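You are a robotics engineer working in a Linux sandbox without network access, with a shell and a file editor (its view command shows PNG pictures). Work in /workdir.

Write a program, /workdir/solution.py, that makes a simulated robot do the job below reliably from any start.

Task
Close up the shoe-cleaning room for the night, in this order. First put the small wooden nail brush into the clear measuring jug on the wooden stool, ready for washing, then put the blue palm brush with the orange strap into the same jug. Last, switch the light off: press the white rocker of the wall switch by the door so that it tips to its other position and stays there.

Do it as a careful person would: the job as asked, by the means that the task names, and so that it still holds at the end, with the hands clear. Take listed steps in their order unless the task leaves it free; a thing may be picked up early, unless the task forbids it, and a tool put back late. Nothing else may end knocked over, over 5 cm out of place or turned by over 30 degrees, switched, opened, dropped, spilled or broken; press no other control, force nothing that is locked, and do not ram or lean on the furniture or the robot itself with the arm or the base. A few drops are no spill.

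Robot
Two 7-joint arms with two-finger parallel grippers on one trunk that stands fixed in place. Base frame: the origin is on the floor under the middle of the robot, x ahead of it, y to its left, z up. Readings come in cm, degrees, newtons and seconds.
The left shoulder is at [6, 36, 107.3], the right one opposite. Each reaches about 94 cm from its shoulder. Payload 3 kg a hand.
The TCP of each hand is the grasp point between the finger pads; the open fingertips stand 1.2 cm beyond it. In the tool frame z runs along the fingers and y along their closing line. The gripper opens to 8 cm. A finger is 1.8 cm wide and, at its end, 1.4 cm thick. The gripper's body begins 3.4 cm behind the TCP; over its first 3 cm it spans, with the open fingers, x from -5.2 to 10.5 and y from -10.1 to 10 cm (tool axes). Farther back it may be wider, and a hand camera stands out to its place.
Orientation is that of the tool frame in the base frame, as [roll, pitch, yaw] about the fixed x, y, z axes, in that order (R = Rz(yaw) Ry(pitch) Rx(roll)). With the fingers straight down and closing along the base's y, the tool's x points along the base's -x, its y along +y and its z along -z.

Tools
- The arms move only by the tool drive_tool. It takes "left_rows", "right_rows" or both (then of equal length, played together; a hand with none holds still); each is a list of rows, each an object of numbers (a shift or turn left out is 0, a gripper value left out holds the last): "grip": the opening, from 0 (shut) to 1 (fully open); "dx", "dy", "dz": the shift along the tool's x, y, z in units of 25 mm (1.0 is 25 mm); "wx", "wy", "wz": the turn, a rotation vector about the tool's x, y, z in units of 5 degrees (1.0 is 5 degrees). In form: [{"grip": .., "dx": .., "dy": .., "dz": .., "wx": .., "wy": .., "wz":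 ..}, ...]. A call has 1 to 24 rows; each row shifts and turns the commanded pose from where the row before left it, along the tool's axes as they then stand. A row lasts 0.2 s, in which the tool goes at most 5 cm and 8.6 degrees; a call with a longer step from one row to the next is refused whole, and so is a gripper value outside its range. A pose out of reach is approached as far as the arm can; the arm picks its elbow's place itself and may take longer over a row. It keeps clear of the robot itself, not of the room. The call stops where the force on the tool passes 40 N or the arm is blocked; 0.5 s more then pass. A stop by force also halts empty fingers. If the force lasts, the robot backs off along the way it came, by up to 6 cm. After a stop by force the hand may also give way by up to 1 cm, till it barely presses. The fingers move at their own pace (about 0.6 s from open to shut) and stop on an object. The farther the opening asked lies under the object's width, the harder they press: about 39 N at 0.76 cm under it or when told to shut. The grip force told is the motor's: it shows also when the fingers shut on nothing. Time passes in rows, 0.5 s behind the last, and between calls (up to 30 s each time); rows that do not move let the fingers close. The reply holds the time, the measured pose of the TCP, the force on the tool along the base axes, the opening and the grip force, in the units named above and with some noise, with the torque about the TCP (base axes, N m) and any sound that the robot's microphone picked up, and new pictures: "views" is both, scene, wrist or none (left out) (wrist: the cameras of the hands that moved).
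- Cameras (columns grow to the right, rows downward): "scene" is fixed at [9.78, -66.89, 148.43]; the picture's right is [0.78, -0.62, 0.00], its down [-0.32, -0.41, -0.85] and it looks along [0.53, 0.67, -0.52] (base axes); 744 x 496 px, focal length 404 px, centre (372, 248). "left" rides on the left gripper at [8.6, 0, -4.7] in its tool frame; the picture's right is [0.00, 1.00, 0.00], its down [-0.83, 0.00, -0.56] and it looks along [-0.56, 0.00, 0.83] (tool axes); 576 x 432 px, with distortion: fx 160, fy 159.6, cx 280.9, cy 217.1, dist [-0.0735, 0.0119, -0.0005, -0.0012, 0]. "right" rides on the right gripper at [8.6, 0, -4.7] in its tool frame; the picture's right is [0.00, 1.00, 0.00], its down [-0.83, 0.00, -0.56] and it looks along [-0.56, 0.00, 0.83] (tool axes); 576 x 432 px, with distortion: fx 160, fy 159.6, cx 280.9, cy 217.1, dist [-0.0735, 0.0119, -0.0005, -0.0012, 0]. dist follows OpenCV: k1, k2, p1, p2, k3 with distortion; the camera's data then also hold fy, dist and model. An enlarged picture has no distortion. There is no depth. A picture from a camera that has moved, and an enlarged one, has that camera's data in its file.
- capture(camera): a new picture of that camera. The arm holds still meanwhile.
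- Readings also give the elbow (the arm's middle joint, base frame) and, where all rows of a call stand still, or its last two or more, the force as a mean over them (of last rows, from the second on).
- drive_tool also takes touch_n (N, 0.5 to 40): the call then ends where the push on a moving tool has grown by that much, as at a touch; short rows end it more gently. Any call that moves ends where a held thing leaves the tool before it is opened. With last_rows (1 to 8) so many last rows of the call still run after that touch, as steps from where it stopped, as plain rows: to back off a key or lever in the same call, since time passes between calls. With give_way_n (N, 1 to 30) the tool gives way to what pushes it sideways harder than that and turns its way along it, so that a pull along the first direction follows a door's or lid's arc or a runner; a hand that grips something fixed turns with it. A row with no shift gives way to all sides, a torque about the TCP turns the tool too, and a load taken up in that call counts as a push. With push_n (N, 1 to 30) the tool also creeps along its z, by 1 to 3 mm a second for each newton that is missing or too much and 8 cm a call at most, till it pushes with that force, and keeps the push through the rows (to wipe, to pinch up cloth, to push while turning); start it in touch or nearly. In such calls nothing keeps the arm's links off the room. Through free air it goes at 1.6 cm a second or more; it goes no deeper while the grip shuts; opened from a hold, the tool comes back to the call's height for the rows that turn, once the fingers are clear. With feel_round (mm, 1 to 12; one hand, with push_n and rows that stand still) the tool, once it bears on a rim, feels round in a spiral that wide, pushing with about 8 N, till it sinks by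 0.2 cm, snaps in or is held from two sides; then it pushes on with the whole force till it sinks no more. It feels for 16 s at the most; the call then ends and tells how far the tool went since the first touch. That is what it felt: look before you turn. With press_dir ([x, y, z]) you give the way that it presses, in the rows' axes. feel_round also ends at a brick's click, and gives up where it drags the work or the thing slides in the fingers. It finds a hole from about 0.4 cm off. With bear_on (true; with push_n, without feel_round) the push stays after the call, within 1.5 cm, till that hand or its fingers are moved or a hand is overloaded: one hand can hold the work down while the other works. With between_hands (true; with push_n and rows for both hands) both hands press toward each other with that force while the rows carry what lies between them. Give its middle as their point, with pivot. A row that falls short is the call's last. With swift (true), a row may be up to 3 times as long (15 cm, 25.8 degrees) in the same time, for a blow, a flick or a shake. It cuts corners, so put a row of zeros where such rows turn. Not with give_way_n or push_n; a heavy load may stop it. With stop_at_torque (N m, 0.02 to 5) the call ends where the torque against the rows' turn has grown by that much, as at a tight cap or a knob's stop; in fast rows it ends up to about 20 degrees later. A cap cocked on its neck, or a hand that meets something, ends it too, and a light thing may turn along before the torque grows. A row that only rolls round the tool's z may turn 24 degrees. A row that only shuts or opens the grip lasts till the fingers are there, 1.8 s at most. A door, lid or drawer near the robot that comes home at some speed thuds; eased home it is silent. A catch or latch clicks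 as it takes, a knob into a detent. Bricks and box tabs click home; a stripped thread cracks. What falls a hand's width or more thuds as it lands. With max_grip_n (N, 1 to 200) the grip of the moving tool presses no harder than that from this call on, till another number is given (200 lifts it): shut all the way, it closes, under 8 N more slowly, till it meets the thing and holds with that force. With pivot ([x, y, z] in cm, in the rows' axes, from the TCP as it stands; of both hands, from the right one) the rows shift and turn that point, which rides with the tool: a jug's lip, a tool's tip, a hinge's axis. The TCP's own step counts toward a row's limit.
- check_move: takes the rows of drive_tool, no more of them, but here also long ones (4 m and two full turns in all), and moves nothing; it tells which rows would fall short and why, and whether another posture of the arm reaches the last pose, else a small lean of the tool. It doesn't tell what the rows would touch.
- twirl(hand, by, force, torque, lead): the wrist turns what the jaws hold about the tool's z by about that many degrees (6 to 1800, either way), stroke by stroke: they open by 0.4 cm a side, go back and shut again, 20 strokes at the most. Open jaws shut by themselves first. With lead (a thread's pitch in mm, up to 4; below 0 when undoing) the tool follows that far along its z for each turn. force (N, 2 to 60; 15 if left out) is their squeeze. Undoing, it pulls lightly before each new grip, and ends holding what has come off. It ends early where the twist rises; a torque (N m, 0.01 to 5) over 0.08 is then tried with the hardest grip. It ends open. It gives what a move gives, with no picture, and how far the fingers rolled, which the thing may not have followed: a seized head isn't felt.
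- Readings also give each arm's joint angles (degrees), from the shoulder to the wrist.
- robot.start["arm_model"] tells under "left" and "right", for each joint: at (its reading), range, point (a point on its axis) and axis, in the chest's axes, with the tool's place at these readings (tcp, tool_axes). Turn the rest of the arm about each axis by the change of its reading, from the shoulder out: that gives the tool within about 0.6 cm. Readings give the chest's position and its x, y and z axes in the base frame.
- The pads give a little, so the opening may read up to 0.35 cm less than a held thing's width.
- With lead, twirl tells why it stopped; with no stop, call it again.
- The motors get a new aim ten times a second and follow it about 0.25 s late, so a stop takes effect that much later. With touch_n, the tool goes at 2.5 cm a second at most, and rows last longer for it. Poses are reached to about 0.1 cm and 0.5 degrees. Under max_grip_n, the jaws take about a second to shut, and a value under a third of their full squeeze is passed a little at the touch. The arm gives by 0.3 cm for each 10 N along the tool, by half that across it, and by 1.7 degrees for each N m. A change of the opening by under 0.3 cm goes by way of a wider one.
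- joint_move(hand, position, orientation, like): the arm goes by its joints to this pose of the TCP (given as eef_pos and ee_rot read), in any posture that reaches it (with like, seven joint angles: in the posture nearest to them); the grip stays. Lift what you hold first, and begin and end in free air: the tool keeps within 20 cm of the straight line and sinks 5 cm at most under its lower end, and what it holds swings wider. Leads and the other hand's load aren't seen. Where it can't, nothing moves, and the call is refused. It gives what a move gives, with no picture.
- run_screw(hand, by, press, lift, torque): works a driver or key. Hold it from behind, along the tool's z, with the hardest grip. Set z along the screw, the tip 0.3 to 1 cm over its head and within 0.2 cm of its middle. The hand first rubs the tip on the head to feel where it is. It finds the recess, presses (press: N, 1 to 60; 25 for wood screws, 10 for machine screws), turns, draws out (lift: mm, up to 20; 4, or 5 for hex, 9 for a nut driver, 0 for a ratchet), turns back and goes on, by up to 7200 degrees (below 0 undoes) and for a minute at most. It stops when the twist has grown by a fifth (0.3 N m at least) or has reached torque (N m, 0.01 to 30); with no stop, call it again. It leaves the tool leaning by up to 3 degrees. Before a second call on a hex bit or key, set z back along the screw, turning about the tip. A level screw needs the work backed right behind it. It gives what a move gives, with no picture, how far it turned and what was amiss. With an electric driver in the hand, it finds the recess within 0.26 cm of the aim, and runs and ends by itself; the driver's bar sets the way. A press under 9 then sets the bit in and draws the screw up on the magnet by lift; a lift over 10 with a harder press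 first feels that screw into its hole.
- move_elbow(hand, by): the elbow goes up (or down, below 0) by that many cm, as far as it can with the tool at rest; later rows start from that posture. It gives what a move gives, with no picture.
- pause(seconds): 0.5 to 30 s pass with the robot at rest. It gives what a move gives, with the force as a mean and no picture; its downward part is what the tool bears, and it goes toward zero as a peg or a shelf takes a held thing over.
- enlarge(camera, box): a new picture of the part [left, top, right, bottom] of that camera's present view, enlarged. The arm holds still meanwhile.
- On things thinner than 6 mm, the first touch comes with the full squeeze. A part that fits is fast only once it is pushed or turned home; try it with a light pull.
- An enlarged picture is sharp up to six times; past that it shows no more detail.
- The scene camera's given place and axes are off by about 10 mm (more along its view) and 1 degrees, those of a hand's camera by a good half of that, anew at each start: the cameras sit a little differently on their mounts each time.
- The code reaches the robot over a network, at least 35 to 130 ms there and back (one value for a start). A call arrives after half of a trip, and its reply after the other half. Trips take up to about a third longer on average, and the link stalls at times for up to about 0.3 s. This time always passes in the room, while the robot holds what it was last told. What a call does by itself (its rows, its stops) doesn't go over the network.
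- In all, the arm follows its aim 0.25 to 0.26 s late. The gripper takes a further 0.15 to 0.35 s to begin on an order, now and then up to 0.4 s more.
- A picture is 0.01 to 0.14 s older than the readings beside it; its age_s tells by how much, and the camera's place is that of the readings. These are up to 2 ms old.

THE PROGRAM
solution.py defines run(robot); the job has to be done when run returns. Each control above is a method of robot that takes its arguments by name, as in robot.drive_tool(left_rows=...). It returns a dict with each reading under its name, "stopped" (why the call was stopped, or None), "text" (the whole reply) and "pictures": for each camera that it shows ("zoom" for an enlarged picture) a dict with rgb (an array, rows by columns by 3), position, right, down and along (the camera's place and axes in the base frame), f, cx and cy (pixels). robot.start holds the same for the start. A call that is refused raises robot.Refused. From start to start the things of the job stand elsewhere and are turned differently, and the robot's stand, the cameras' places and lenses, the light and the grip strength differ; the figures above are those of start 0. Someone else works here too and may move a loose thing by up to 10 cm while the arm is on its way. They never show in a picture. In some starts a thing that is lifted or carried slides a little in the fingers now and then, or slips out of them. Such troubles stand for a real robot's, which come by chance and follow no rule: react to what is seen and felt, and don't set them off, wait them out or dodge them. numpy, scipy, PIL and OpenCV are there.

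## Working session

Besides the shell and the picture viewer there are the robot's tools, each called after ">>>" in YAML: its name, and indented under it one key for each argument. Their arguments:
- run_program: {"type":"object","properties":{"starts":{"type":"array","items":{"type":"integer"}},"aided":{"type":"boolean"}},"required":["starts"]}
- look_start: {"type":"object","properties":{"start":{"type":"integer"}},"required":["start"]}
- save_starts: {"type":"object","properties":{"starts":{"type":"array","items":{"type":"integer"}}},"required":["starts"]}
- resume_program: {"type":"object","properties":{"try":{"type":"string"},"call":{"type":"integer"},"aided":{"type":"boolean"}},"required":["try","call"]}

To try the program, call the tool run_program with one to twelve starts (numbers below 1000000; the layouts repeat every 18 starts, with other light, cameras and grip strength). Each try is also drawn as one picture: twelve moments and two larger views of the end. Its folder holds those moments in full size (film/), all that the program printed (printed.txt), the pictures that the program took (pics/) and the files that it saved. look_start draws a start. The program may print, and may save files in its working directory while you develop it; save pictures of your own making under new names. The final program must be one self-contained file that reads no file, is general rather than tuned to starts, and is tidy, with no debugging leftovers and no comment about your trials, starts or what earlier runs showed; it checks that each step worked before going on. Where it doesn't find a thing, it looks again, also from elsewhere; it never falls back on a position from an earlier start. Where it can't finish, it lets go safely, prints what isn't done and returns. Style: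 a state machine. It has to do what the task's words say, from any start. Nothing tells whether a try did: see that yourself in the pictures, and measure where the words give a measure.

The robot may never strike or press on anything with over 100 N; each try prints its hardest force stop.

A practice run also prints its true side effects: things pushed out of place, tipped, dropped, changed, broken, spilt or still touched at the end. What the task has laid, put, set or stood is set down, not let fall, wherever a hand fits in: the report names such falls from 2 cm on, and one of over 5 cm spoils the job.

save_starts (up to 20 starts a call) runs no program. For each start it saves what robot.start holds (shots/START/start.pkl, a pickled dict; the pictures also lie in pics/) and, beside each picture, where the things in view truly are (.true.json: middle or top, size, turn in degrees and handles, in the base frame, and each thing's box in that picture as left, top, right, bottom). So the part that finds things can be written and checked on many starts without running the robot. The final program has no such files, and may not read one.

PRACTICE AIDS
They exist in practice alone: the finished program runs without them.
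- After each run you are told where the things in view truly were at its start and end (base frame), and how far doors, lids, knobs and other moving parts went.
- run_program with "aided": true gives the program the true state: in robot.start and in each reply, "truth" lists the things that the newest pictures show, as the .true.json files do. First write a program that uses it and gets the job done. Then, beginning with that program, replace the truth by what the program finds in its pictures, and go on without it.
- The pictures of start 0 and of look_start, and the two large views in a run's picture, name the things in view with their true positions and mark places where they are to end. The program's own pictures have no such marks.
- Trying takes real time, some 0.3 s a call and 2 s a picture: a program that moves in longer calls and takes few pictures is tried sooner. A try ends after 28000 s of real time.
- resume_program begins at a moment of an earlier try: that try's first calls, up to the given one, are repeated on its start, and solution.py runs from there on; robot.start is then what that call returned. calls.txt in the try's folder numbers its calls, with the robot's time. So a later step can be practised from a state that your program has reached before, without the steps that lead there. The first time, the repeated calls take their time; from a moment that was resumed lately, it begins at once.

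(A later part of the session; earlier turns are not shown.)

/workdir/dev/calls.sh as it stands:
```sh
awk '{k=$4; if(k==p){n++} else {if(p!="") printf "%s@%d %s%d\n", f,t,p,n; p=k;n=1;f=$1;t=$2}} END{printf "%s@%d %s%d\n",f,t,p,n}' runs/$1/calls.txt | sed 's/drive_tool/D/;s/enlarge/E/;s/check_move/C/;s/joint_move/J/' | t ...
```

>>> run_program:
  starts: [3018,3019,3020,3021,3022,3023,3024,3025,3026,3027,3028,3029]

```text
start 3018: the program ran to its end; ended at 156 s after 159 calls; force stops 0; side effects: none; picture: runs/048_start3018/film.png
truly, at the start (base frame, cm): nail brush middle [28.1, -11.1, 51.7], turned -90.0 degrees; measuring jug middle [45.2, 9.2, 57.2], turned -1.0 degrees; blue palm brush middle [26.9, 19.5, 51.4], turned -41.0 degrees; light switch rocker middle [73.6, -20.0, 119.3], turned to 7.0 degrees (shut -7.0, open 7.0)
truly, at the end (base frame, cm): nail brush middle [44.5, 9.0, 52.1], turned -39.0 degrees; measuring jug middle [46.0, 8.9, 57.2], turned -1.0 degrees; blue palm brush middle [45.1, 8.4, 55.2], turned -38.0 degrees; light switch rocker middle [73.6, -20.0, 119.3], turned to -6.9 degrees (shut -7.0, open 7.0)
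truly, parts that move: light switch rocker turns from -7 (shut) to 7 (open) degrees: 7 at the start, -6.9 to 7 on the way, -6.9 at the end
Done: both brushes are in the jug and the light is off.

start 3019: the program ran to its end; ended at 159 s after 158 calls; force stops 0; side effects: none; picture: runs/048_start3019/film.png
truly, at the start (base frame, cm): nail brush middle [38.3, -28.3, 51.7], turned 174.0 degrees; measuring jug middle [42.6, 2.0, 57.2], turned 78.0 degrees; blue palm brush middle [61.9, 9.8, 51.4], turned -12.0 degrees; light switch rocker middle [73.6, -20.0, 119.3], turned to 7.0 degrees (shut -7.0, open 7.0)
truly, at the end (base frame, cm): nail brush middle [42.4, 0.6, 52.1], turned -149.0 degrees; measuring jug middle [42.6, 2.1, 57.2], turned 78.0 degrees; blue palm brush middle [42.4, 0.7, 55.2], turned -30.0 degrees; light switch rocker middle [73.6, -20.0, 119.3], turned to -6.9 degrees (shut -7.0, open 7.0)
truly, parts that move: light switch rocker turns from -7 (shut) to 7 (open) degrees: 7 at the start, -6.9 to 7 on the way, -6.9 at the end
Done: both brushes are in the jug and the light is off.

start 3020: the program ran to its end; ended at 169 s after 165 calls; force stops 0; side effects: none; picture: runs/048_start3020/film.png
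truly, at the start (base frame, cm): nail brush middle [52.5, -21.7, 51.7], turned -89.0 degrees; measuring jug middle [56.9, 10.4, 57.2], turned -83.0 degrees; blue palm brush middle [45.0, 11.7, 51.4], turned -100.0 degrees; light switch rocker middle [73.6, -15.0, 119.3], turned to 7.0 degrees (shut -7.0, open 7.0)
truly, at the end (base frame, cm): nail brush middle [56.7, 11.9, 52.1], turned -62.0 degrees; measuring jug middle [56.9, 10.4, 57.2], turned -83.0 degrees; blue palm brush middle [56.4, 11.1, 55.2], turned -100.0 degrees; light switch rocker middle [73.6, -15.0, 119.3], turned to -6.9 degrees (shut -7.0, open 7.0)
truly, parts that move: light switch rocker turns from -7 (shut) to 7 (open) degrees: 7 at the start, -6.9 to 7 on the way, -6.9 at the end
Done: both brushes are in the jug and the light is off.

start 3021: the program ran to its end; ended at 153 s after 153 calls; force stops 0; side effects: none; picture: runs/048_start3021/film.png
truly, at the start (base frame, cm): nail brush middle [47.2, -16.7, 51.7], turned -60.0 degrees; measuring jug middle [50.3, 18.8, 57.2], turned 147.0 degrees; blue palm brush middle [31.2, 15.8, 51.4], turned 71.0 degrees; light switch rocker middle [83.6, -15.0, 119.3], turned to 7.0 degrees (shut -7.0, open 7.0)
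truly, at the end (base frame, cm): nail brush middle [51.3, 17.7, 52.1], turned -40.0 degrees; measuring jug middle [50.3, 18.8, 57.2], turned 147.0 degrees; blue palm brush middle [51.8, 18.4, 55.2], turned 54.0 degrees; light switch rocker middle [83.6, -15.0, 119.3], turned to -6.9 degrees (shut -7.0, open 7.0)
truly, parts that move: light switch rocker turns from -7 (shut) to 7 (open) degrees: 7 at the start, -6.9 to 7 on the way, -6.9 at the end
Done: both brushes are in the jug and the light is off.

start 3022: the program ran to its end; ended at 168 s after 157 calls; force stops 0; side effects: none; picture: runs/048_start3022/film.png
truly, at the start (base frame, cm): nail brush middle [53.0, -17.5, 51.7], turned -89.0 degrees; measuring jug middle [69.7, 3.7, 57.2], turned -96.0 degrees; blue palm brush middle [43.1, 10.1, 51.4], turned 129.0 degrees; light switch rocker middle [83.6, -15.0, 119.3], turned to 7.0 degrees (shut -7.0, open 7.0)
truly, at the end (base frame, cm): nail brush middle [69.6, 5.1, 52.1], turned -63.0 degrees; measuring jug middle [69.8, 3.7, 57.2], turned -96.0 degrees; blue palm brush middle [70.3, 5.3, 55.2], turned 139.0 degrees; light switch rocker middle [83.6, -15.0, 119.3], turned to -6.9 degrees (shut -7.0, open 7.0)
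truly, parts that move: light switch rocker turns from -7 (shut) to 7 (open) degrees: 7 at the start, -6.9 to 7 on the way, -6.9 at the end
Done: both brushes are in the jug and the light is off.

start 3023: the program ran to its end; ended at 171 s after 163 calls; force stops 0; side effects: none; picture: runs/048_start3023/film.png
truly, at the start (base frame, cm): nail brush middle [39.4, -22.3, 51.7], turned 86.0 degrees; measuring jug middle [52.1, -0.2, 57.2], turned 8.0 degrees; blue palm brush middle [44.2, 11.1, 51.4], turned -13.0 degrees; light switch rocker middle [78.6, -20.0, 119.3], turned to 7.0 degrees (shut -7.0, open 7.0)
truly, at the end (base frame, cm): nail brush middle [50.7, -0.3, 52.1], turned 98.0 degrees; measuring jug middle [52.1, -0.1, 57.2], turned 8.0 degrees; blue palm brush middle [49.8, 0.0, 55.2], turned -21.0 degrees; light switch rocker middle [78.6, -20.0, 119.3], turned to -6.9 degrees (shut -7.0, open 7.0)
truly, parts that move: light switch rocker turns from -7 (shut) to 7 (open) degrees: 7 at the start, -6.9 to 7 on the way, -6.9 at the end
Done: both brushes are in the jug and the light is off.

start 3024: the program ran to its end; ended at 172 s after 157 calls; force stops 0; side effects: none; picture: runs/048_start3024/film.png
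truly, at the start (base frame, cm): nail brush middle [52.1, -20.2, 51.7], turned -80.0 degrees; measuring jug middle [66.4, -15.0, 57.2], turned -154.0 degrees; blue palm brush middle [71.6, 24.7, 51.4], turned -15.0 degrees; light switch rocker middle [83.6, -15.0, 119.3], turned to 7.0 degrees (shut -7.0, open 7.0)
truly, at the end (base frame, cm): nail brush middle [67.8, -15.1, 52.1], turned -82.0 degrees; measuring jug middle [66.4, -15.7, 57.2], turned -155.0 degrees; blue palm brush middle [68.5, -15.1, 55.2], turned -43.0 degrees; light switch rocker middle [83.6, -15.0, 119.3], turned to -6.9 degrees (shut -7.0, open 7.0)
truly, parts that move: light switch rocker turns from -7 (shut) to 7 (open) degrees: 7 at the start, -6.9 to 7 on the way, -6.9 at the end
Done: both brushes are in the jug and the light is off.

start 3025: the program ran to its end; ended at 194 s after 185 calls; force stops 0; side effects: none; picture: runs/048_start3025/film.png
truly, at the start (base frame, cm): nail brush middle [48.0, -13.4, 51.7], turned 143.0 degrees; measuring jug middle [68.9, -15.1, 57.2], turned -5.0 degrees; blue palm brush middle [38.3, 20.3, 51.4], turned 110.0 degrees; light switch rocker middle [78.6, -20.0, 119.3], turned to 7.0 degrees (shut -7.0, open 7.0)
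truly, at the end (base frame, cm): nail brush middle [67.4, -14.9, 52.1], turned 140.0 degrees; measuring jug middle [68.9, -15.1, 57.2], turned -5.0 degrees; blue palm brush middle [67.4, -14.9, 55.2], turned 49.0 degrees; light switch rocker middle [78.6, -20.0, 119.3], turned to -6.9 degrees (shut -7.0, open 7.0)
truly, parts that move: light switch rocker turns from -7 (shut) to 7 (open) degrees: 7 at the start, -6.9 to 7 on the way, -6.9 at the end
carry: the right hand did not get there: stopped in row 20 (right hand): the held thing left the tool; the commanded pose is now the measured one
Done: both brushes are in the jug and the light is off.

start 3026: the program ran to its end; ended at 172 s after 164 calls; force stops 0; side effects: none; picture: runs/048_start3026/film.png
truly, at the start (base frame, cm): nail brush middle [37.6, 3.6, 51.7], turned 8.0 degrees; measuring jug middle [64.5, -4.3, 57.2], turned -89.0 degrees; blue palm brush middle [38.1, 15.4, 51.4], turned -12.0 degrees; light switch rocker middle [88.6, -15.0, 119.3], turned to 7.0 degrees (shut -7.0, open 7.0)
truly, at the end (base frame, cm): nail brush middle [64.5, -2.7, 52.1], turned 25.0 degrees; measuring jug middle [64.5, -4.3, 57.2], turned -89.0 degrees; blue palm brush middle [64.5, -2.7, 55.2], turned -18.0 degrees; light switch rocker middle [88.6, -15.0, 119.3], turned to -6.9 degrees (shut -7.0, open 7.0)
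truly, parts that move: light switch rocker turns from -7 (shut) to 7 (open) degrees: 7 at the start, -6.9 to 7 on the way, -6.9 at the end
Done: both brushes are in the jug and the light is off.

start 3027: the program ran to its end; ended at 155 s after 157 calls; force stops 0; side effects: none; picture: runs/048_start3027/film.png
truly, at the start (base frame, cm): nail brush middle [46.6, -29.2, 51.7], turned -98.0 degrees; measuring jug middle [74.3, -0.9, 57.2], turned 20.0 degrees; blue palm brush middle [53.2, -2.1, 51.4], turned 113.0 degrees; light switch rocker middle [83.6, -20.0, 119.3], turned to 7.0 degrees (shut -7.0, open 7.0)
truly, at the end (base frame, cm): nail brush middle [72.8, -1.3, 52.1], turned -137.0 degrees; measuring jug middle [74.3, -0.9, 57.2], turned 20.0 degrees; blue palm brush middle [72.9, -1.4, 55.2], turned 41.0 degrees; light switch rocker middle [83.6, -20.0, 119.3], turned to -6.9 degrees (shut -7.0, open 7.0)
truly, parts that move: light switch rocker turns from -7 (shut) to 7 (open) degrees: 7 at the start, -6.9 to 7 on the way, -6.9 at the end
Done: both brushes are in the jug and the light is off.

start 3028: the program ran to its end; ended at 283 s after 291 calls; force stops 0; side effects: none; picture: runs/048_start3028/film.png
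truly, at the start (base frame, cm): nail brush middle [47.7, -22.0, 51.7], turned 10.0 degrees; measuring jug middle [57.1, 9.7, 57.2], turned 11.0 degrees; blue palm brush middle [32.5, 12.5, 51.4], turned -62.0 degrees; light switch rocker middle [88.6, -15.0, 119.3], turned to 7.0 degrees (shut -7.0, open 7.0)
truly, at the end (base frame, cm): nail brush middle [55.6, 9.6, 52.1], turned 27.0 degrees; measuring jug middle [57.2, 9.7, 57.2], turned 11.0 degrees; blue palm brush middle [56.0, 9.4, 55.2], turned -44.0 degrees; light switch rocker middle [88.6, -15.0, 119.3], turned to -6.9 degrees (shut -7.0, open 7.0)
truly, parts that move: light switch rocker turns from -7 (shut) to 7 (open) degrees: 7 at the start, -6.9 to 7 on the way, -6.9 at the end
carry: the right hand did not get there: stopped in row 14 (right hand): the held thing left the tool; the commanded pose is now the measured one
pick_up: the nail brush is not in the fingers
carry: the right hand did not get there: stopped in row 8 (right hand): the held thing left the tool; the commanded pose is now the measured one
pick_up: the right hand did not get there: stopped in row 3 (right hand): the held thing left the tool; the commanded pose is now the measured one
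Done: both brushes are in the jug and the light is off.

start 3029: the program ran to its end; ended at 189 s after 182 calls; force stops 0; side effects: none; picture: runs/048_start3029/film.png
truly, at the start (base frame, cm): nail brush middle [42.5, -27.0, 51.7], turned -117.0 degrees; measuring jug middle [56.5, 2.1, 57.2], turned 142.0 degrees; blue palm brush middle [28.2, -1.7, 51.4], turned 7.0 degrees; light switch rocker middle [78.6, -20.0, 119.3], turned to 7.0 degrees (shut -7.0, open 7.0)
truly, at the end (base frame, cm): nail brush middle [57.5, 1.2, 52.1], turned -99.0 degrees; measuring jug middle [56.5, 2.1, 57.2], turned 142.0 degrees; blue palm brush middle [57.9, 1.2, 55.2], turned 24.0 degrees; light switch rocker middle [78.6, -20.0, 119.3], turned to -6.9 degrees (shut -7.0, open 7.0)
truly, parts that move: light switch rocker turns from -7 (shut) to 7 (open) degrees: 7 at the start, -6.9 to 7 on the way, -6.9 at the end
Done: both brushes are in the jug and the light is off.
```

```bash
cd /workdir && md5sum solution.py runs/048_start30*/solution.py | awk '{print $1}' | sort | uniq -c && cp solution.py dev/solution_final_v8.py && rm -rf dev/src_v8 && cp -r src dev/src_v8 && cat dev/last_lit.py && python dev/last_lit.py 048 -2 && ls -la /tmp/last_lit.png
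```

```text
     13 6241af9aa7c6f3ea035e779a32885c60
import sys,glob,cv2,numpy as np,os
runs=sorted(glob.glob(f'/workdir/runs/{sys.argv[1]}_start*'))
tiles=[]
for r in runs:
    z=sorted(glob.glob(r+'/pics/*_zoom.png'),key=lambda p:int(os.path.basename(p).split('_')[0]))
    im=cv2.imread(z[int(sys.argv[2]) if len(sys.argv)>2 else -4])
    im=cv2.resize(im,(400,300),interpolation=cv2.INTER_AREA)
    cv2.putText(im,r.split('_')[-1],(5,18),0,0.55,(0,255,255),1)
    tiles.append(im)
while len(tiles)%4: tiles.append(np.zeros_like(tiles[0]))
cv2.imwrite('/tmp/last_lit.png',np.vstack([np.hstack(tiles[i:i+4]) for i in range(0,len(tiles),4)]))
-rw-r--r-- 1 agent agent 1575281 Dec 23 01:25 /tmp/last_lit.png
```

View /workdir/runs/048_start3028/film.png

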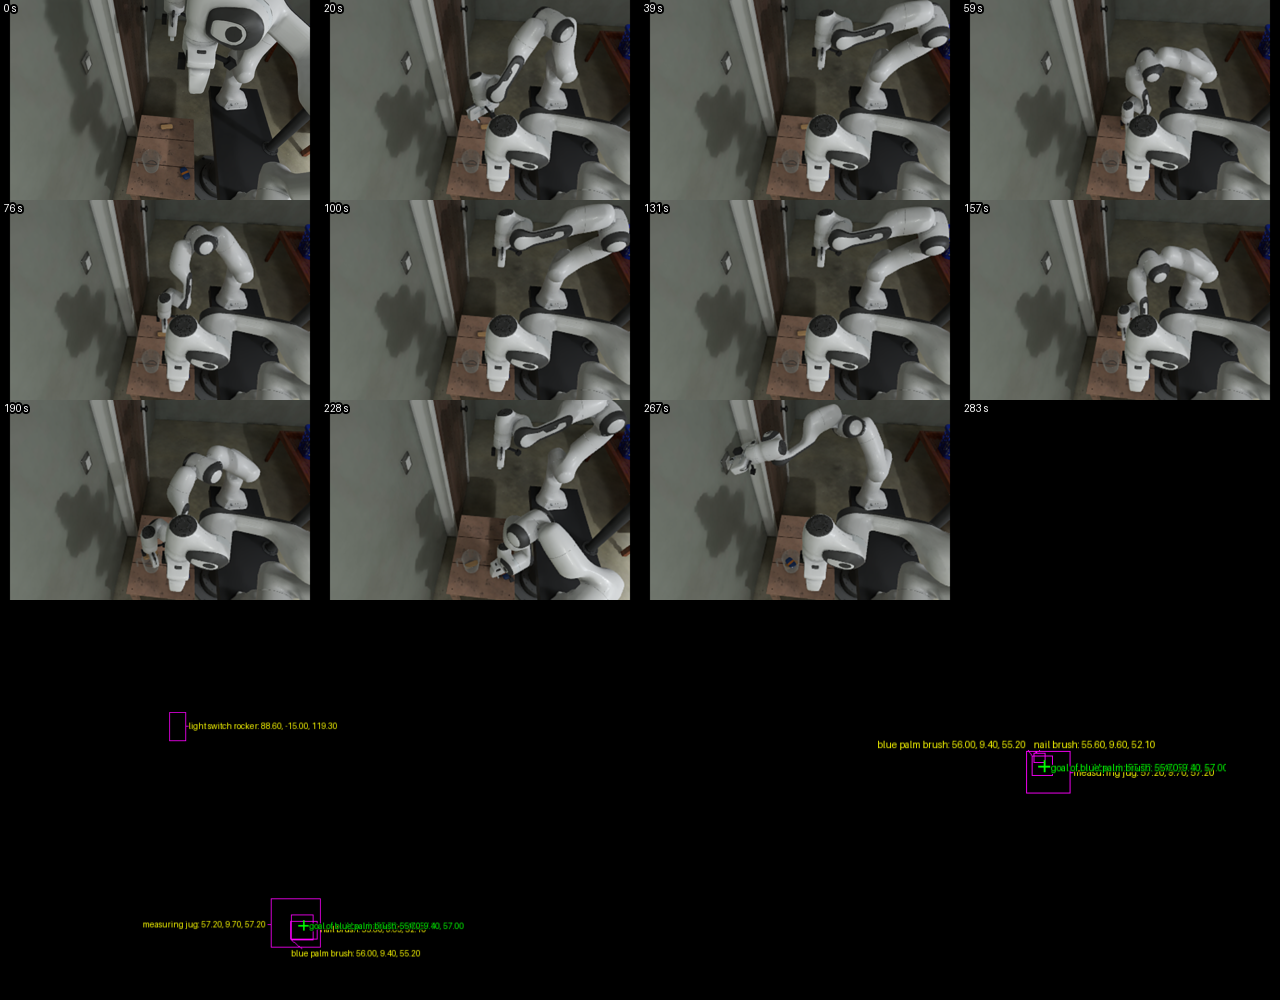

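View /tmp/last_lit.png

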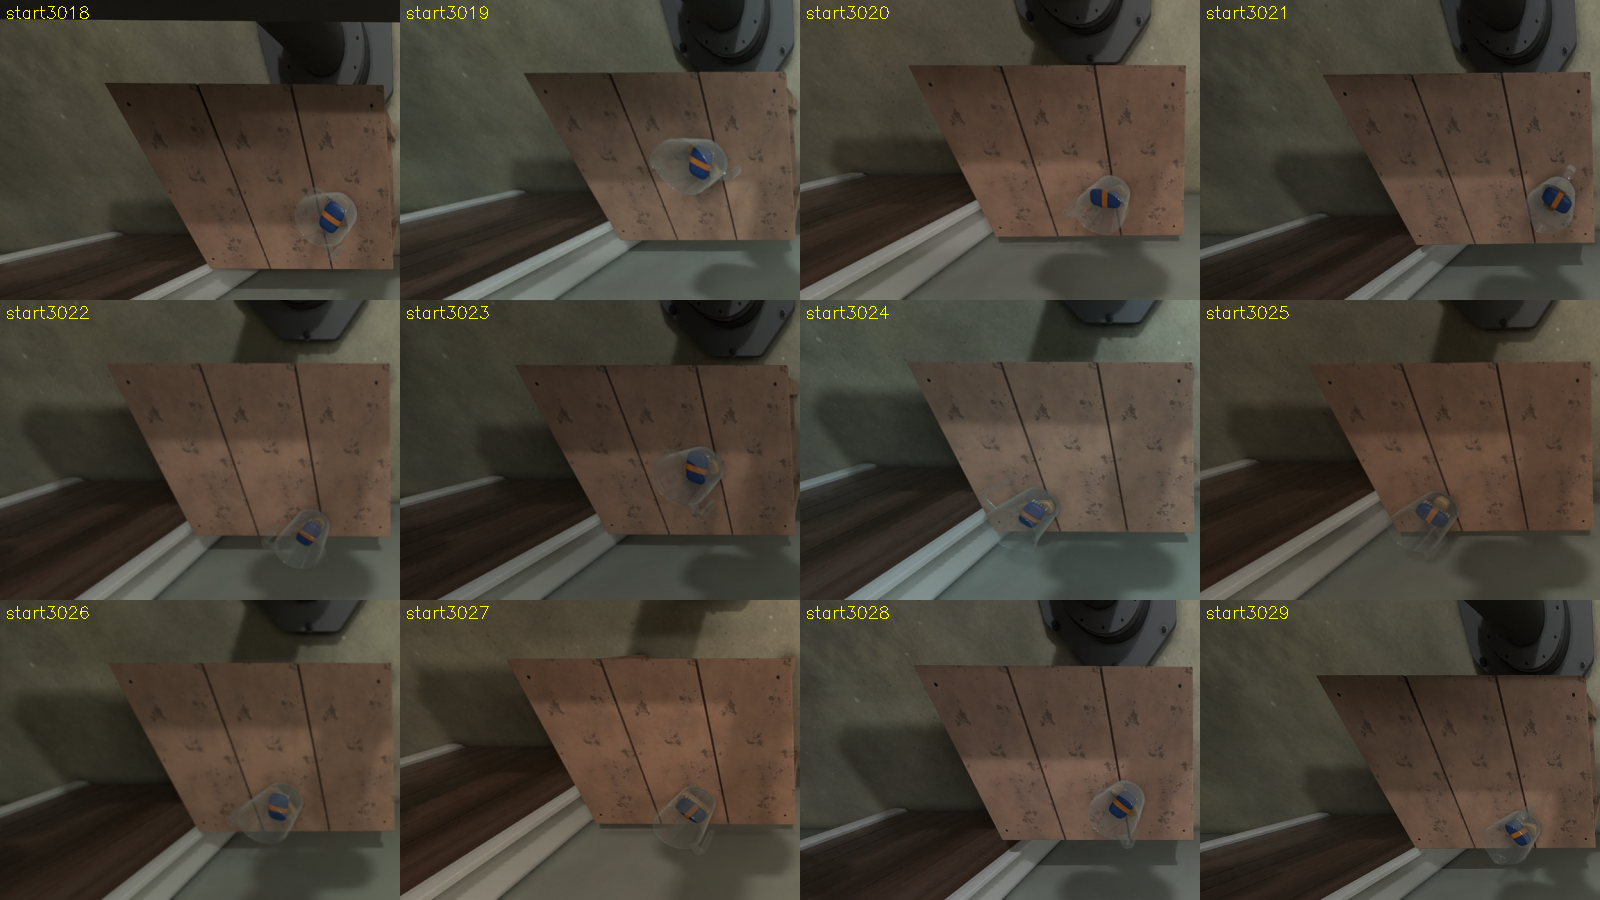

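```bash
cd /workdir && bash dev/calls.sh 048_start3028; ls runs/048_start3028/pics | wc -l; cat src/40_brush.py
```

```text
1@0 E5;6@3 D2;8@5 E1;9@9 D1;10@9 E1;11@12 D3;14@16 E1;15@20 D1;16@20 E1;17@23 D2;19@27 E1;20@29 D1;21@29 E1;22@32 D1;23@32 E1;24@34 D1;25@34 E1;26@38 D1;27@38 E9;36@40 C2;38@44 D2;40@45 E6;46@53 D1;47
@53 E6;53@57 D3;56@60 C1;57@64 D4;61@70 E9;70@72 C2;72@76 D2;74@77 E6;80@85 D1;81@85 E6;87@89 D6;93@100 E9;102@102 C2;104@105 D2;106@107 E6;112@115 D1;113@115 E6;119@119 D3;122@122 C1;123@125 D4;127@1
32 J1;128@132 E9;137@135 C2;139@139 D2;141@140 E6;147@148 D1;148@148 E6;154@152 D6;160@164 E9;169@166 C2;171@170 D2;173@171 E6;179@179 D1;180@179 E6;186@183 D3;189@186 C1;190@189 D1;191@189 E6;197@191
 D2;199@196 E3;202@199 D4;206@203 E3;209@207 D1;210@207 E9;219@209 C2;221@214 D2;223@215 E6;229@223 D1;230@223 E6;236@227 D3;239@230 C1;240@234 D1;241@234 E6;247@236 D2;249@240 E3;252@243 D4;256@247 E
3;259@252 D1;260@252 E9;269@256 D22;291@282 capture1;
352
# ---------------------------------------------------------------- the brushes
# A brush's frame lies in the middle of its coloured back: x along it, z away from the bristles.

OUTLINE_SIDES = 36
# How far a brush may be shifted along and turned about three axes from where it is expected.
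UNMOVED = np.array([0.12, 0.12, 0.12, 0.02, 0.02, 0.02])
LYING_FLAT = np.array([4.0, 4.0, 0.1, 0.02, 0.02, 3.0])
PROPPED_UP = np.array([4.0, 4.0, 1.0, 0.3, 0.3, 3.0])
BETWEEN_FINGERS = np.array([0.7, 0.15, 0.4, 0.08, 0.25, 0.12])
CHANGE_DOUBT = 6.0


class Brush:
    """The make of a brush: a rounded back of one colour, with bristles under it."""

    def __init__(self, name, half, roundness, below, above, mask, fringe, washed_mask):
        self.name = name
        self.half, self.below = np.array(half), below
        self.roundness = roundness
        self.mask, self.fringe = mask, fringe  # its pixels in a view, and by how many they fall short of its edge
        self.washed_mask = washed_mask  # its pixels where it is seen through the jug's wall
        # The ways it can lie: roll, height of the back, freedom and doubt.
        self.upturned = (np.pi, above, LYING_FLAT, 4.0)
        self.rests = ((0.0, below, LYING_FLAT, 0.0), self.upturned,
                      (np.pi / 2, half[1], LYING_FLAT, 3.0), (0.0, below + 1.0, PROPPED_UP, 20.0))
        bearing = np.linspace(0, 2 * np.pi, 24, endpoint=False)
        circle = np.column_stack([np.cos(bearing), np.sin(bearing)])
        plan = self.half[:2] * np.sign(circle) * np.abs(circle) ** (2 - 2 / roundness[0])
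        self.body = np.vstack([np.insert(size * plan, 2, z, axis=1)
                               for size, z in ((0.9, above), (1.0, 0.0), (0.92, -below))])

    def support(self, directions):
        """How far the back reaches in these directions of its own frame."""
        plan, side = self.roundness
        x, y, z = np.moveaxis(np.abs(directions) * self.half + 1e-9, -1, 0)
        return ((x ** plan + y ** plan) ** (side / plan) + z ** side) ** (1 / side)

    def footprint(self, pose):
        """The level frame in the middle of the box round the brush at this pose, and the box's far corner."""
        axes = turn("z", heading(pose))
        points = place(pose, self.body) @ axes
        low, high = points.min(axis=0), points.max(axis=0)
        return make_pose(axes @ (low + high) / 2, axes), (high - low) / 2

    def distance(self, points, pose):
        """Signed distance from points to the box round the brush and all under it."""
        frame, corner = self.footprint(pose)
        return box_distance(place(np.linalg.inv(frame), points), (*-corner[:2], -100.0), corner)


def opened(mask, radius):
    return cv2.morphologyEx(mask.astype(np.uint8), cv2.MORPH_OPEN, disc(radius))


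def pale_wood(view):
    """Yellower than the stool without being redder, as shade on the stool is, and not dim beside its like."""
    red, yellow = view.hues()
    vivid = cv2.dilate(((red > 0.3) | (red < -0.4)).astype(np.uint8), disc(3)) > 0
    wood = opened((yellow - 1.5 * np.maximum(red, 0) > 0.11) & (red > -0.13) & ~vivid, 2)
    strength = wood * yellow * cv2.GaussianBlur(view.rgb[..., 1].astype(np.float32), (0, 0), 0.8)
    strongest = cv2.dilate(cv2.GaussianBlur(strength, (0, 0), 2), np.ones((41, 41), np.uint8))
    return opened(strength > 0.45 * strongest + 1e-3, 2)


def washed_wood(view):
    red, yellow = view.hues()
    return ((yellow - 0.7 * red > 0.07) & (red > -0.16) & (red < 0.06)).astype(np.uint8)


def blue_plastic(view):
    red, yellow = view.hues()
    return opened((yellow < -0.38) & (red < -0.3), 1)


def washed_blue(view):
    _, yellow = view.hues()
    return (yellow < -0.235).astype(np.uint8)


def bare_stool(view):
    red, yellow = view.hues()
    return ((np.abs(red) < 0.05) & (np.abs(yellow) < 0.07)).astype(np.uint8)


NAIL_BRUSH = Brush("nail brush", (4.77, 1.93, 1.15), (1.32, 1.28), 2.5, 0.9, pale_wood, 0.4, washed_wood)
PALM_BRUSH = Brush("palm brush", (4.13, 2.53, 1.3), (1.42, 1.65), 1.76, 1.1, blue_plastic, 1.0, washed_blue)


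def outline_planes(brush, view, mask, centre):
    """Planes through the camera that touch the brush's outline near a point.

    Each row holds a normal, an offset and how far off the plane may be.
    """
    pose = view.pose()
    depth = (centre - pose[:3, 3]) @ pose[:3, 2]
    if depth < 3.0:
        return np.zeros((0, 5))
    pixel, scale = view.project(centre), view.focal[0] / depth
    reach = view.project(centre + (brush.half[0] + 3.0) * unit(corners((-1, -1, -1), (1, 1, 1))))
    radius = np.linalg.norm(reach - pixel, axis=1).max()
    found = []
    for blob in blobs(mask):
        points = cv2.findNonZero(blob.astype(np.uint8))[:, 0]
        if len(points) < 0.4 * scale ** 2:
            break
        if np.linalg.norm(points - pixel, axis=1).min() < brush.half[0] * scale:
            found.append(points[np.linalg.norm(points - pixel, axis=1) < radius])
    if not found:
        return np.zeros((0, 5))
    hull = cv2.convexHull(np.vstack(found))[:, 0].astype(float)
    bearing = np.linspace(0, 2 * np.pi, OUTLINE_SIDES, endpoint=False)
    outward = np.column_stack([np.cos(bearing), np.sin(bearing)])
    touch = hull[(hull @ outward.T).argmax(axis=0)]
    normals = np.column_stack([outward * view.focal, -np.sum(outward * (touch - view.centre), axis=1) - brush.fringe])
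    normals = unit(normals[view.inside(touch, 3)]) @ pose[:3, :3].T
    return np.column_stack([normals, normals @ pose[:3, 3], np.full(len(normals), 0.08 + 0.0015 * depth)])


def overhang(brush, pose, planes):
    """How far a brush at this pose sticks out through each plane, against what is allowed."""
    reach = planes[:, :3] @ pose[:3, 3] + brush.support(planes[:, :3] @ pose[:3, :3])
    return (reach - planes[:, 3]) / planes[:, 4]


class Guess(NamedTuple):
    """A pose that a brush may have, how far it may be off along and about three axes, and how unlikely it is."""
    pose: np.ndarray
    freedom: np.ndarray
    doubt: float


def fit_brush(brush, views, masks, guesses, axes=np.eye(3), unclear=np.zeros(3)):
    """The pose near one of the guesses that fits the outlines best, and the share of one outline that it fits.

    The outlines are left out where they face the unclear direction, and where the bristles hide them.
    """
    def moved(guess, change):
        return make_pose(guess.pose[:3, 3] + axes @ change[:3],
                         Rotation.from_rotvec(axes @ change[3:]).as_matrix() @ guess.pose[:3, :3])

    def solve(guess, change, patience):
        def residuals(change):
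            misses = overhang(brush, moved(guess, change), planes)
            limit = patience * np.where(misses > 0, 1.2, 3.0)  # what sticks out may merely be hidden
            return np.append(misses / np.hypot(1, misses / limit), change / guess.freedom)

        fit = least_squares(residuals, change, x_scale=[1, 1, 1, 0.3, 0.3, 0.3], ftol=1e-4, max_nfev=30)
        return fit.cost + guess.doubt, guess, fit.x

    best = guesses[0].pose
    bristles = -best[:3, 2]
    hidden = [bristles @ unit(view.pose()[:3, 3] - best[:3, 3]) > 0.2 for view in views]
    fits = fresh = [(0.0, guess, np.zeros(6)) for guess in guesses]
    for patience in (3.0, 1.0):
        outlines = [outline_planes(brush, view, mask, best[:3, 3]) for view, mask in zip(views, masks)]
        outlines = [planes[planes[:, :3] @ bristles < 0.1] if partly else planes
                    for planes, partly in zip(outlines, hidden)]
        planes = np.vstack(outlines)
        planes = planes[planes[:, :3] @ unclear < 0.35]
        if len(planes) < OUTLINE_SIDES / 3:
            return best, 0.0
        fits = sorted((solve(guess, change, patience) for _, guess, change in fits), key=lambda fit: fit[0])
        best = moved(*fits[0][1:])
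        if DEBUG: LAST[:] = [(f[0] - f[1].doubt, f[1], moved(*f[1:])) for f in fits]
        fits = fits[:5] + fresh[:2]
    return best, max(np.sum(np.abs(overhang(brush, best, planes)) < 2) / (0.6 if partly else 1.0)
                     for planes, partly in zip(outlines, hidden)) / OUTLINE_SIDES


def seen_through(brush, views, pose, level=0.0):
    """The largest share of a layer of a brush at this pose in whose place one of the views shows the bare stool."""
    core = place(pose, level_grid(-0.75 * brush.half, 0.76 * brush.half, level, 0.25))
    return max(read(bare_stool(view), view.project(core)).mean() for view in views)


def with_bristles(brush, views, pose):
    """The pose; for a brush on its side, turned so that its bristles lie where they hide the stool."""
    if abs(pose[2, 2]) > 0.5:
        return pose
    if DEBUG: LOG.append(('side', [round(seen_through(brush, views, way, -0.8 * brush.below), 2) for way in (pose, pose @ make_pose((0, 0, 0), turn("y", np.pi)))]))
    return min(pose, pose @ make_pose((0, 0, 0), turn("y", np.pi)),
               key=lambda way: seen_through(brush, views, way, -0.8 * brush.below))


def find_brush(brush, views, stool, rise=0.0, upturned=False):
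    """The pose of the brush as it lies on the stool, or on something that much higher; or None."""
    masks = [brush.mask(view) for view in views]
    grid = level_grid(stool.low - 3, stool.high + 3, stool.height + rise + 2.0, 0.5)
    votes = sum(cv2.blur(read(mask.astype(np.float32), view.project(grid)), (11, 11))
                for view, mask in zip(views, masks)) * (stool.inset(grid) > 0)
    for _ in range(3):
        if votes.max() < (0.15 if upturned else 0.55):
            break
        spot = grid[np.unravel_index(votes.argmax(), votes.shape)]
        guesses = [Guess(make_pose(spot + (height - 2.0) * UP, turn("z", yaw) @ turn("x", roll)), freedom, doubt)
                   for roll, height, freedom, doubt in ([brush.upturned] if upturned else brush.rests)
                   for yaw in np.radians([0, 60, 120])]
        pose, share = fit_brush(brush, views, masks, guesses)
        if DEBUG: LOG.append(('find', brush.name, rise, round(votes.max(), 2), round(share, 2), pose[:3, 3].round(1), pose[2, 2].round(2), round(seen_through(brush, views, pose), 2)))
        if (share > 0.7 and (votes.max() > 1.3 or seen_through(brush, views, pose) < 0.2)
                and stool.inset(pose[:3, 3]) > -1.0 and -1.5 < pose[2, 3] - spot[2] < 4.0):
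            return with_bristles(brush, views, pose)
        votes[np.linalg.norm(grid - spot, axis=-1) < 6.0] = 0.0
    return None


def refind_brush(brush, views, last):
    """The pose of a brush that lies where it was last seen or close to it, or None."""
    guesses = [Guess(last, UNMOVED, 0.0), Guess(last, LYING_FLAT, CHANGE_DOUBT)]
    pose, share = fit_brush(brush, views, [brush.mask(view) for view in views], guesses)
    if DEBUG: LOG.append(('refind', brush.name, round(share, 2), np.round(gap(pose, last), 2)))
    return pose if share > 0.5 and gap(pose, last)[0] < 1.0 else None


def find_held_brush(brush, views, tool, held):
    """The pose in the tool's frame of a brush that may have slid between the fingers, or None."""
    guesses = [Guess(tool @ held, UNMOVED, 0.0)] + [
        Guess(tool @ make_pose((0, 0, 0), turn("y", swing)) @ held, BETWEEN_FINGERS, CHANGE_DOUBT + 3 * abs(swing))
        for swing in (0.0, -0.7, 0.7)]
    pose, share = fit_brush(brush, views, [brush.mask(view) for view in views], guesses, tool[:3, :3], -tool[:3, 2])
    if DEBUG: LOG.append(('held', brush.name, round(share, 2), np.round(gap(pose, tool @ held), 2)))
    return np.linalg.inv(tool) @ pose if share > 0.4 and gap(pose, tool)[0] < brush.half[0] + 1.0 else None


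def shows_in_jug(brush, views, jug):
    """The cubic centimetres of the jug's inside at which two views show the brush's colour.

    One of the two must show it against the jug's own bottom, so that nothing behind the jug counts.
    """
    inside = np.concatenate([level_grid((-5, -5), (5.1, 5.1), height, 0.5) for height in np.arange(1.5, 13, 0.5)])
    hollow = np.hypot(inside[..., 0], inside[..., 1]) < jug_radius(inside[..., 2]) - 0.7
    votes, over_bottom = 0, False
    for view in views:
        pixels = view.project(place(jug, inside))
        shown = hollow & (read(brush.washed_mask(view), pixels) > 0)
        behind = view.on_plane(pixels, jug[2, 3])
        votes += shown
        over_bottom |= shown & (np.linalg.norm(behind - jug[:3, 3], axis=-1) < JUG_FOOT + 1.0)
    if DEBUG: LOG.append(('injug', brush.name, int((votes >= 2).sum() / 8), int(((votes >= 2) & over_bottom).sum() / 8)))
    return np.sum((votes >= 2) & over_bottom) / 8
```

```bash
cd /workdir && cat src/70_plan.py
```

```text
# ---------------------------------------------------------------- room for the hand

WALL_BEHIND_ROCKER = 1.3
DOOR_CORNER = np.array([-10.7, -19.3])  # from the switch to the corner of the door's frame, which juts from the wall
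HAND_RADIUS = 11.5
RELEASE_OPENING = 0.7
FINGERTIP, PUSH_RUN_UP, PUSH_LENGTH = 0.9, 1.1, 6.0


def surface(low, high):
    """Points about a centimetre apart on the faces of a box."""
    points = np.array(list(itertools.product(
        *(np.linspace(a, b, int(np.ceil((b - a) / 1.2)) + 1) for a, b in zip(low, high)))))
    return points[box_distance(points, low, high) > -1e-6]


HAND_BODY = np.vstack([surface(*box) for box in (
    ((-1.9, -10.15, -4.5), (1.9, 10.15, -3.4)),  # front of the gripper
    ((-2.8, -10.3, -11.0), (2.8, 10.3, -5.5)),  # its back
    ((-5.25, -1.6, -8.2), (-3.0, 1.6, -4.5)),  # box on its side
    ((7.5, -1.3, -8.4), (11.0, 1.3, -4.8)),  # camera
    ((3.0, -0.8, -10.0), (7.5, 0.8, -6.5)),  # camera's stalk
    ((-4.4, -9.0, -15.2), (4.4, 9.0, -11.2)),  # flange
)])


def hand_points(opening):
    fingers = [(x, side * (opening / 2 + outer * np.interp(z, (-2.3, 1.2), (2.6, 1.45))), z)
               for x in (-1.0, 1.0) for side in (-1, 1) for outer in (0, 1) for z in np.linspace(-3.4, 1.2, 10)]
    return np.vstack([fingers, HAND_BODY])


OPEN_HAND = hand_points(FULL_OPENING)


def tightness(clearance):
    return excess(-clearance, -3.0, 1.0) + excess(-clearance, -1.0, 0.2)


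class Room:
    """Where things were last seen."""

    def __init__(self):
        self.stool = self.switch = self.proud_half = self.jug = None
        self.lying = {}

    def fixed_clearance(self, poses, points):
        """How far these points of the tool, and the wrist, stay from the wall, the door and the robot's table."""
        def wall_distance(spots):
            x, y = np.moveaxis(spots[..., :2] - self.switch[:2], -1, 0)
            return np.minimum(WALL_BEHIND_ROCKER - x, corner_distance(DOOR_CORNER[0] - x, y - DOOR_CORNER[1]))

        spots = place(poses, points)
        wrist = wall_distance(poses[..., :3, 3] - WRIST_BACK * poses[..., :3, 2]) - WRIST_RADIUS
        return np.minimum(np.minimum(wall_distance(spots), box_distance(spots, *PLATFORM)).min(axis=-1), wrist)

    def crowding(self, poses, points, brush, from_above=True):
        """A cost for the hand coming close to anything but this brush at these poses."""
        spots = place(poses, points)
        clearances = [self.fixed_clearance(poses, points), jug_distance(spots, self.jug, from_above).min(axis=-1)]
        clearances += [other.distance(spots, pose).min(axis=-1) + 1.0
                       for other, pose in self.lying.items() if other is not brush]
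        return sum(map(tightness, clearances))

    def hardship(self, arm, poses):
        """A cost for an arm's strain at these poses, and for its wrist coming close to the jug or its own table."""
        wrist = arm.wrist(poses)
        return (arm.strain(poses) + tightness(jug_distance(wrist, self.jug).min(axis=-1) - WRIST_RADIUS)
                + excess(-box_distance(wrist, *PLATFORM).min(axis=-1), -11.0, 0.6))

    def raised(self, pose, points):
        """The pose, lifted where need be till these points of the tool pass over the jug."""
        lowest = place(pose, points)[:, 2].min()
        return shifted(pose, max(self.stool.height + JUG_HEIGHT + 3.0 - lowest, 0.0) * UP)

    def route(self, arm, start, goal, points):
        """Waypoints over the jug to the goal, or to over it. The hand turns upright, well over the stool."""
        start, goal = self.raised(start, points), self.raised(goal, points)
        distance, angle = gap(start, goal)
        if distance < 5.0 and angle < np.radians(12):
            return [start, goal]
        ends, room, to_door = [], HAND_RADIUS + 2.5, unit(np.array([1.0, -1.0]))
        for pose in (start, goal):
            spot = pose[:3, 3].copy()
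            spot[:2] = np.clip(spot[:2], self.stool.low + 9.0, self.stool.high - 9.0)
            spot[0] = np.clip(spot[0], PLATFORM[1][0] + room, self.switch[0] - room)
            spot[:2] -= to_door * max(room + to_door @ (spot[:2] - self.switch[:2] - DOOR_CORNER), 0.0)
            out = spot[:2] - arm.shoulder[:2]
            spot[:2] = arm.shoulder[:2] + unit(out) * np.clip(np.linalg.norm(out), 30.0, 68.0)
            ends.append(np.append(spot, arm.easy_yaw(pose[:3, 3]) + arm.twist(pose)))
        upright = [self.raised(make_pose(spot, turn("z", yaw) @ FINGERS_DOWN), points)
                   for *spot, yaw in np.linspace(*ends, 3)]
        return [start, make_pose(upright[0][:3, 3], start[:3, :3]), *upright,
                make_pose(upright[-1][:3, 3], goal[:3, :3]), goal]

    def passable(self, arm, waypoints):
        """Whether an arm can go through these waypoints without its hand meeting what is fixed."""
        path = np.concatenate([between(start, end, 2.0, 7.0) for start, end in zip(waypoints, waypoints[1:])])
        return self.fixed_clearance(path, OPEN_HAND).min() > 0.5 and arm.can_follow(waypoints)


class Plan(NamedTuple):
    """A pose of one hand, with its opening and the pose that the brush has in it."""
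    cost: float
    arm: Arm
    pose: np.ndarray
    opening: float
    held: np.ndarray


class Push(NamedTuple):
    """A pose of one open hand, the shift with which it pushes from there, and where that leaves the brush."""
    cost: float
    arm: Arm
    pose: np.ndarray
    shift: np.ndarray
    end: np.ndarray


def plan_grasps(room, arms, brush, pose, limit=30.0):
    """Ways to take a brush that lies at this pose across its back, the best first.

    Where the jug or the wall is in the way, the hand leans along the brush, takes it toward one
    end, and comes a little askew; the shutting fingers then turn the brush square to themselves.
    """
    frame, corner = brush.footprint(pose)
    opening = min(2 * corner[1] + 2.8, FULL_OPENING)
    points = hand_points(opening)
    flip, pitch, end, skew, roll = np.transpose(list(itertools.product(
        (0, 1), np.linspace(-2 / 3, 1, 6), np.linspace(-1, 1, 5), np.linspace(-1, 1, 5), (-1, 0, 1))))
    level = frame[:3, :3] @ turn("z", np.pi * flip) @ FINGERS_DOWN
    askew = turn("z", np.radians(20) * skew)
    axes = askew @ level @ turn("x", np.radians(8) * roll) @ turn("y", np.radians(45) * pitch)
    spots = frame[:3, 3] + (corner[0] - 2.0) * end[:, None] * level[:, :, 0]
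    spots[:, 2] = np.maximum(pose[2, 3] - 0.1, room.stool.height + 0.5 - (axes[:, 2] @ points.T).min(axis=1))
    poses = make_pose(spots, axes)
    gripped = make_pose(spots, askew) @ shifted(pose, -spots)
    held = np.linalg.inv(poses) @ gripped
    before, after = (jug_distance(place(at, brush.body), room.jug, False).min(axis=-1) for at in (pose, gripped))
    cost = (1.5 * pitch ** 2 + 1.5 * end ** 2 + 2.5 * skew ** 2 + 1.5 * roll ** 2
            + excess(spots[:, 2] - pose[2, 3], 0.4, 0.3) + room.crowding(poses, points, brush)
            + excess(-brush.distance(place(poses, points), pose).min(axis=1), -0.6, 0.2)
            + excess(-after, -min(before, 0.3), 0.15))
    over_jug = room.jug[:3, 3] + JUG_HEIGHT * UP
    plans = []
    for arm in arms:
        release = make_pose(over_jug, turn("z", arm.easy_yaw(over_jug)) @ FINGERS_DOWN)
        travel = np.linalg.norm(pose[:3, 3] - arm.shoulder) / 100 + np.abs(arm.twist(poses)) / 10
        total = cost + room.hardship(arm, poses) + min(arm.strain(release), 8.0) / 2 + travel
        plans += [Plan(total[k], arm, poses[k], opening, held[k]) for k in np.flatnonzero(total < limit)]
    return sorted(plans, key=lambda plan: plan.cost)


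def plan_side_step(room, brush, pose, points):
    """The pose close by from which these points of the tool can rise without brushing the jug."""
    shifts = level_grid((-4, -4), (4.1, 4.1), 0.0, 0.5).reshape(-1, 3)
    poses = shifted(pose, shifts)
    cost = (2.0 * np.linalg.norm(shifts, axis=1) + room.crowding(poses, points, brush)
            + excess(-room.stool.inset(poses[:, :3, 3]), -2.0, 0.5))
    return poses[cost.argmin()]


def plan_releases(room, arm, brush, held, width, start):
    """Ways to hold the brush as deep in the jug as the fingers go, the best first."""
    load = place(held, brush.body)
    points = np.vstack([load, hand_points(width + RELEASE_OPENING)])
    near = points[points[:, 2] > -9.0]
    heights = JUG_HEIGHT + np.arange(-3.0, 4.0, 0.25)
    yaws = make_pose(room.jug[:3, 3], turn("z", arm.easy_yaw(room.jug[:3, 3]) + np.radians(range(-150, 151, 15))))
    plans = []
    for pitch, roll in itertools.product((-20, -10, 0, 10, 20), (-8, 0, 8)):
        axes = FINGERS_DOWN @ turn("x", np.radians(roll)) @ turn("y", np.radians(pitch))
        hanging = load @ axes.T
        middle = (hanging.min(axis=0) + hanging.max(axis=0)) / 2
        poses = make_pose([(*-share * middle[:2], height) for share in (1.0, 0.8, 0.6) for height in heights], axes)
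        depth = JUG_HEIGHT - poses[:, 2, 3] - hanging[:, 2].min()
        cost = (excess(-mouth_distance(place(poses, near)).min(axis=1), -0.75, 0.2) + excess(-depth, -2.0, 0.5)
                + excess(-mouth_distance(place(poses, load)).min(axis=1), -1.2, 0.4)
                - 0.5 * depth + (pitch / 15) ** 2 + (roll / 8) ** 2)
        poses = yaws @ poses[cost.argmin()]
        total = (cost.min() + room.hardship(arm, poses) + excess(-room.fixed_clearance(poses, points), -3.0, 0.5)
                 + 0.5 * np.abs(arm.twist(poses) - arm.twist(start)))
        plans += [Plan(total[k], arm, poses[k], width + RELEASE_OPENING, held) for k in np.flatnonzero(total < 20)]
    return sorted(plans, key=lambda plan: plan.cost)


def foresee_push(room, brush, pose, line):
    """The poses that a brush takes as a fingertip goes along a line, and how far other things push it aside."""
    frame, corner = brush.footprint(pose)
    lying, core, spread = np.linalg.inv(frame) @ pose, corner[:2] - 1.0, np.sum(corner[:2] ** 2) / 3
    posts = [(room.jug[:3, 3], JUG_FOOT), (place(room.jug, HANDLE_LINE[-1:, :1] * (1, 0, 0))[0], HANDLE_HALF_WIDTH)]
    posts += [(lies[:3, 3], other.half[1]) for other, lies in room.lying.items() if other is not brush]
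    poses, rubbing = [], 0.0
    for tip in line:
        for post, (spot, radius) in enumerate([(tip, FINGERTIP), *posts]):
            local = (spot - frame[:3, 3]) @ frame[:3, :2]
            touch = np.clip(local, -core, core)
            distance = np.linalg.norm(touch - local)
            if 0 < distance < radius + 1.0:
                way = (touch - local) / distance
                lever = touch[0] * way[1] - touch[1] * way[0]
                give = (radius + 1.0 - distance) / (1 + lever ** 2 / spread)
                frame = frame @ make_pose((*give * way, 0.0), turn("z", give * lever / spread))
                rubbing += give * (post > 0)
        poses.append(frame @ lying)
    return poses, rubbing


def push_lines(brush, pose):
    """Lines that begin just clear of a brush and run through its middle or its ends, from all sides."""
    frame, corner = brush.footprint(pose)
    for bearing, aside in itertools.product(np.radians(range(0, 360, 30)), (-0.7, 0.0, 0.7)):
        way, across = turn("z", bearing).T[:2]
        spots = place(frame, aside * (corner @ np.abs(across)) * across - np.outer(np.arange(0, 10, 0.1), way))
        start = spots[np.argmax(brush.distance(spots, pose) > FINGERTIP + PUSH_RUN_UP)]
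        yield np.linspace(start, start + PUSH_LENGTH * frame[:3, :3] @ way, 31)


def plan_pushes(room, arms, brush, pose):
    """Ways to push a brush with one finger toward where it can be taken."""
    yaw, pitch, side = np.transpose(list(itertools.product(range(0, 360, 15), range(-30, 46, 15), (-1, 1))))
    axes = turn("z", np.radians(yaw)) @ FINGERS_DOWN @ turn("y", np.radians(pitch))
    tips = np.column_stack([-0.6 * np.sign(pitch), side * (FULL_OPENING / 2 + 0.7), np.full(len(side), 1.0)])
    tips = np.einsum("kij,kj->ki", axes, tips)
    lowest = (axes[:, 2] @ OPEN_HAND.T).min(axis=1)
    pushes = []
    for line in push_lines(brush, pose):
        lies, rubbing = foresee_push(room, brush, pose, line)
        end, shift = lies[-1], line[-1] - line[0]
        if rubbing > 4.0 or room.stool.inset(end[:3, 3]) < min(room.stool.inset(pose[:3, 3]) - 0.5, 6.0):
            continue
        spots = line[0] - tips
        spots[:, 2] = room.stool.height + 0.8 - lowest
        poses = make_pose(spots, axes)
        cost = (pitch / 30) ** 2 + excess(tips[:, 2] - lowest, 1.2, 0.1) + room.crowding(poses, OPEN_HAND, brush)
        poses, cost = poses[cost < 60], cost[cost < 60]
        for step, margin in ((0, 0.6), (15, -0.6), (30, -0.6)):
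            moved = shifted(poses, line[step] - line[0])
            cost += excess(-brush.distance(place(moved, OPEN_HAND), lies[step]).min(axis=-1), -margin, 0.2)
            cost += room.crowding(moved, OPEN_HAND, brush, from_above=False) * (step > 0) / 2
        if np.any(cost < 60):
            bother = 5.0 * rubbing + 20.0 * np.log1p(plan_grasps(room, arms, brush, end, np.inf)[0].cost / 10)
            for arm in arms:
                total = cost + np.maximum(room.hardship(arm, poses), room.hardship(arm, shifted(poses, shift)))
                pushes += [Push(total[k] + bother, arm, poses[k], shift, end) for k in np.flatnonzero(total < 60)]
    return pushes


def alike(plan, other):
    return plan.arm is other.arm and gap(plan.pose, other.pose)[1] < np.radians(9)


def first_feasible(plans, feasible, tries=40):
    """The first plan that passes the test; those much like one that failed are skipped."""
    failed = []
    for plan in plans:
        if len(failed) == tries:
            break
        if not any(alike(plan, other) for other in failed):
            if feasible(plan):
                return plan
            failed.append(plan)
    return None


def same_plan(plans, old):
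    """The plan that stands where an earlier one did, and is not much worse, or None."""
    close = [(gap(plan.pose, old.pose), plan) for plan in plans if plan.arm is old.arm and plan.cost < old.cost + 4.0]
    close = [(distance + 10 * angle, plan) for (distance, angle), plan in close
             if distance < 1.0 and angle < np.radians(6)]
    return min(close, key=lambda item: item[0])[1] if close else None
```

```bash
cd /workdir && ls runs/048_start3028/pics | head -8; python - <<'EOF'
import glob,cv2,numpy as np,os,re
r='/workdir/runs/048_start3028'
calls=[l.split() for l in open(r+'/calls.txt')]
enl=[int(c[0]) for c in calls if c[3]=='enlarge']
z=sorted(glob.glob(r+'/pics/*_zoom.png'),key=lambda p:int(os.path.basename(p).split('_')[0]))
print(len(enl),len(z))
m=dict(zip(enl,z))
rows=[]
for cs in ([50,51,52],[84,85,86],[116,117,118],[151,152,153],[183,184,185]):
    row=[]
    for c in cs:
        im=cv2.resize(cv2.imread(m[c]),(400,300),interpolation=cv2.INTER_AREA)
        im=np.clip(im*1.6,0,255).astype(np.uint8)
        cv2.putText(im,str(c),(5,18),0,0.55,(0,255,255),1); row.append(im)
    rows.append(np.hstack(row))
cv2.imwrite('/tmp/g.png',np.vstack(rows))
EOF
```

```text
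000_left.json
000_left.png
000_right.json
000_right.png
000_scene.json
000_scene.png
001_zoom.json
001_zoom.png
172 172
```

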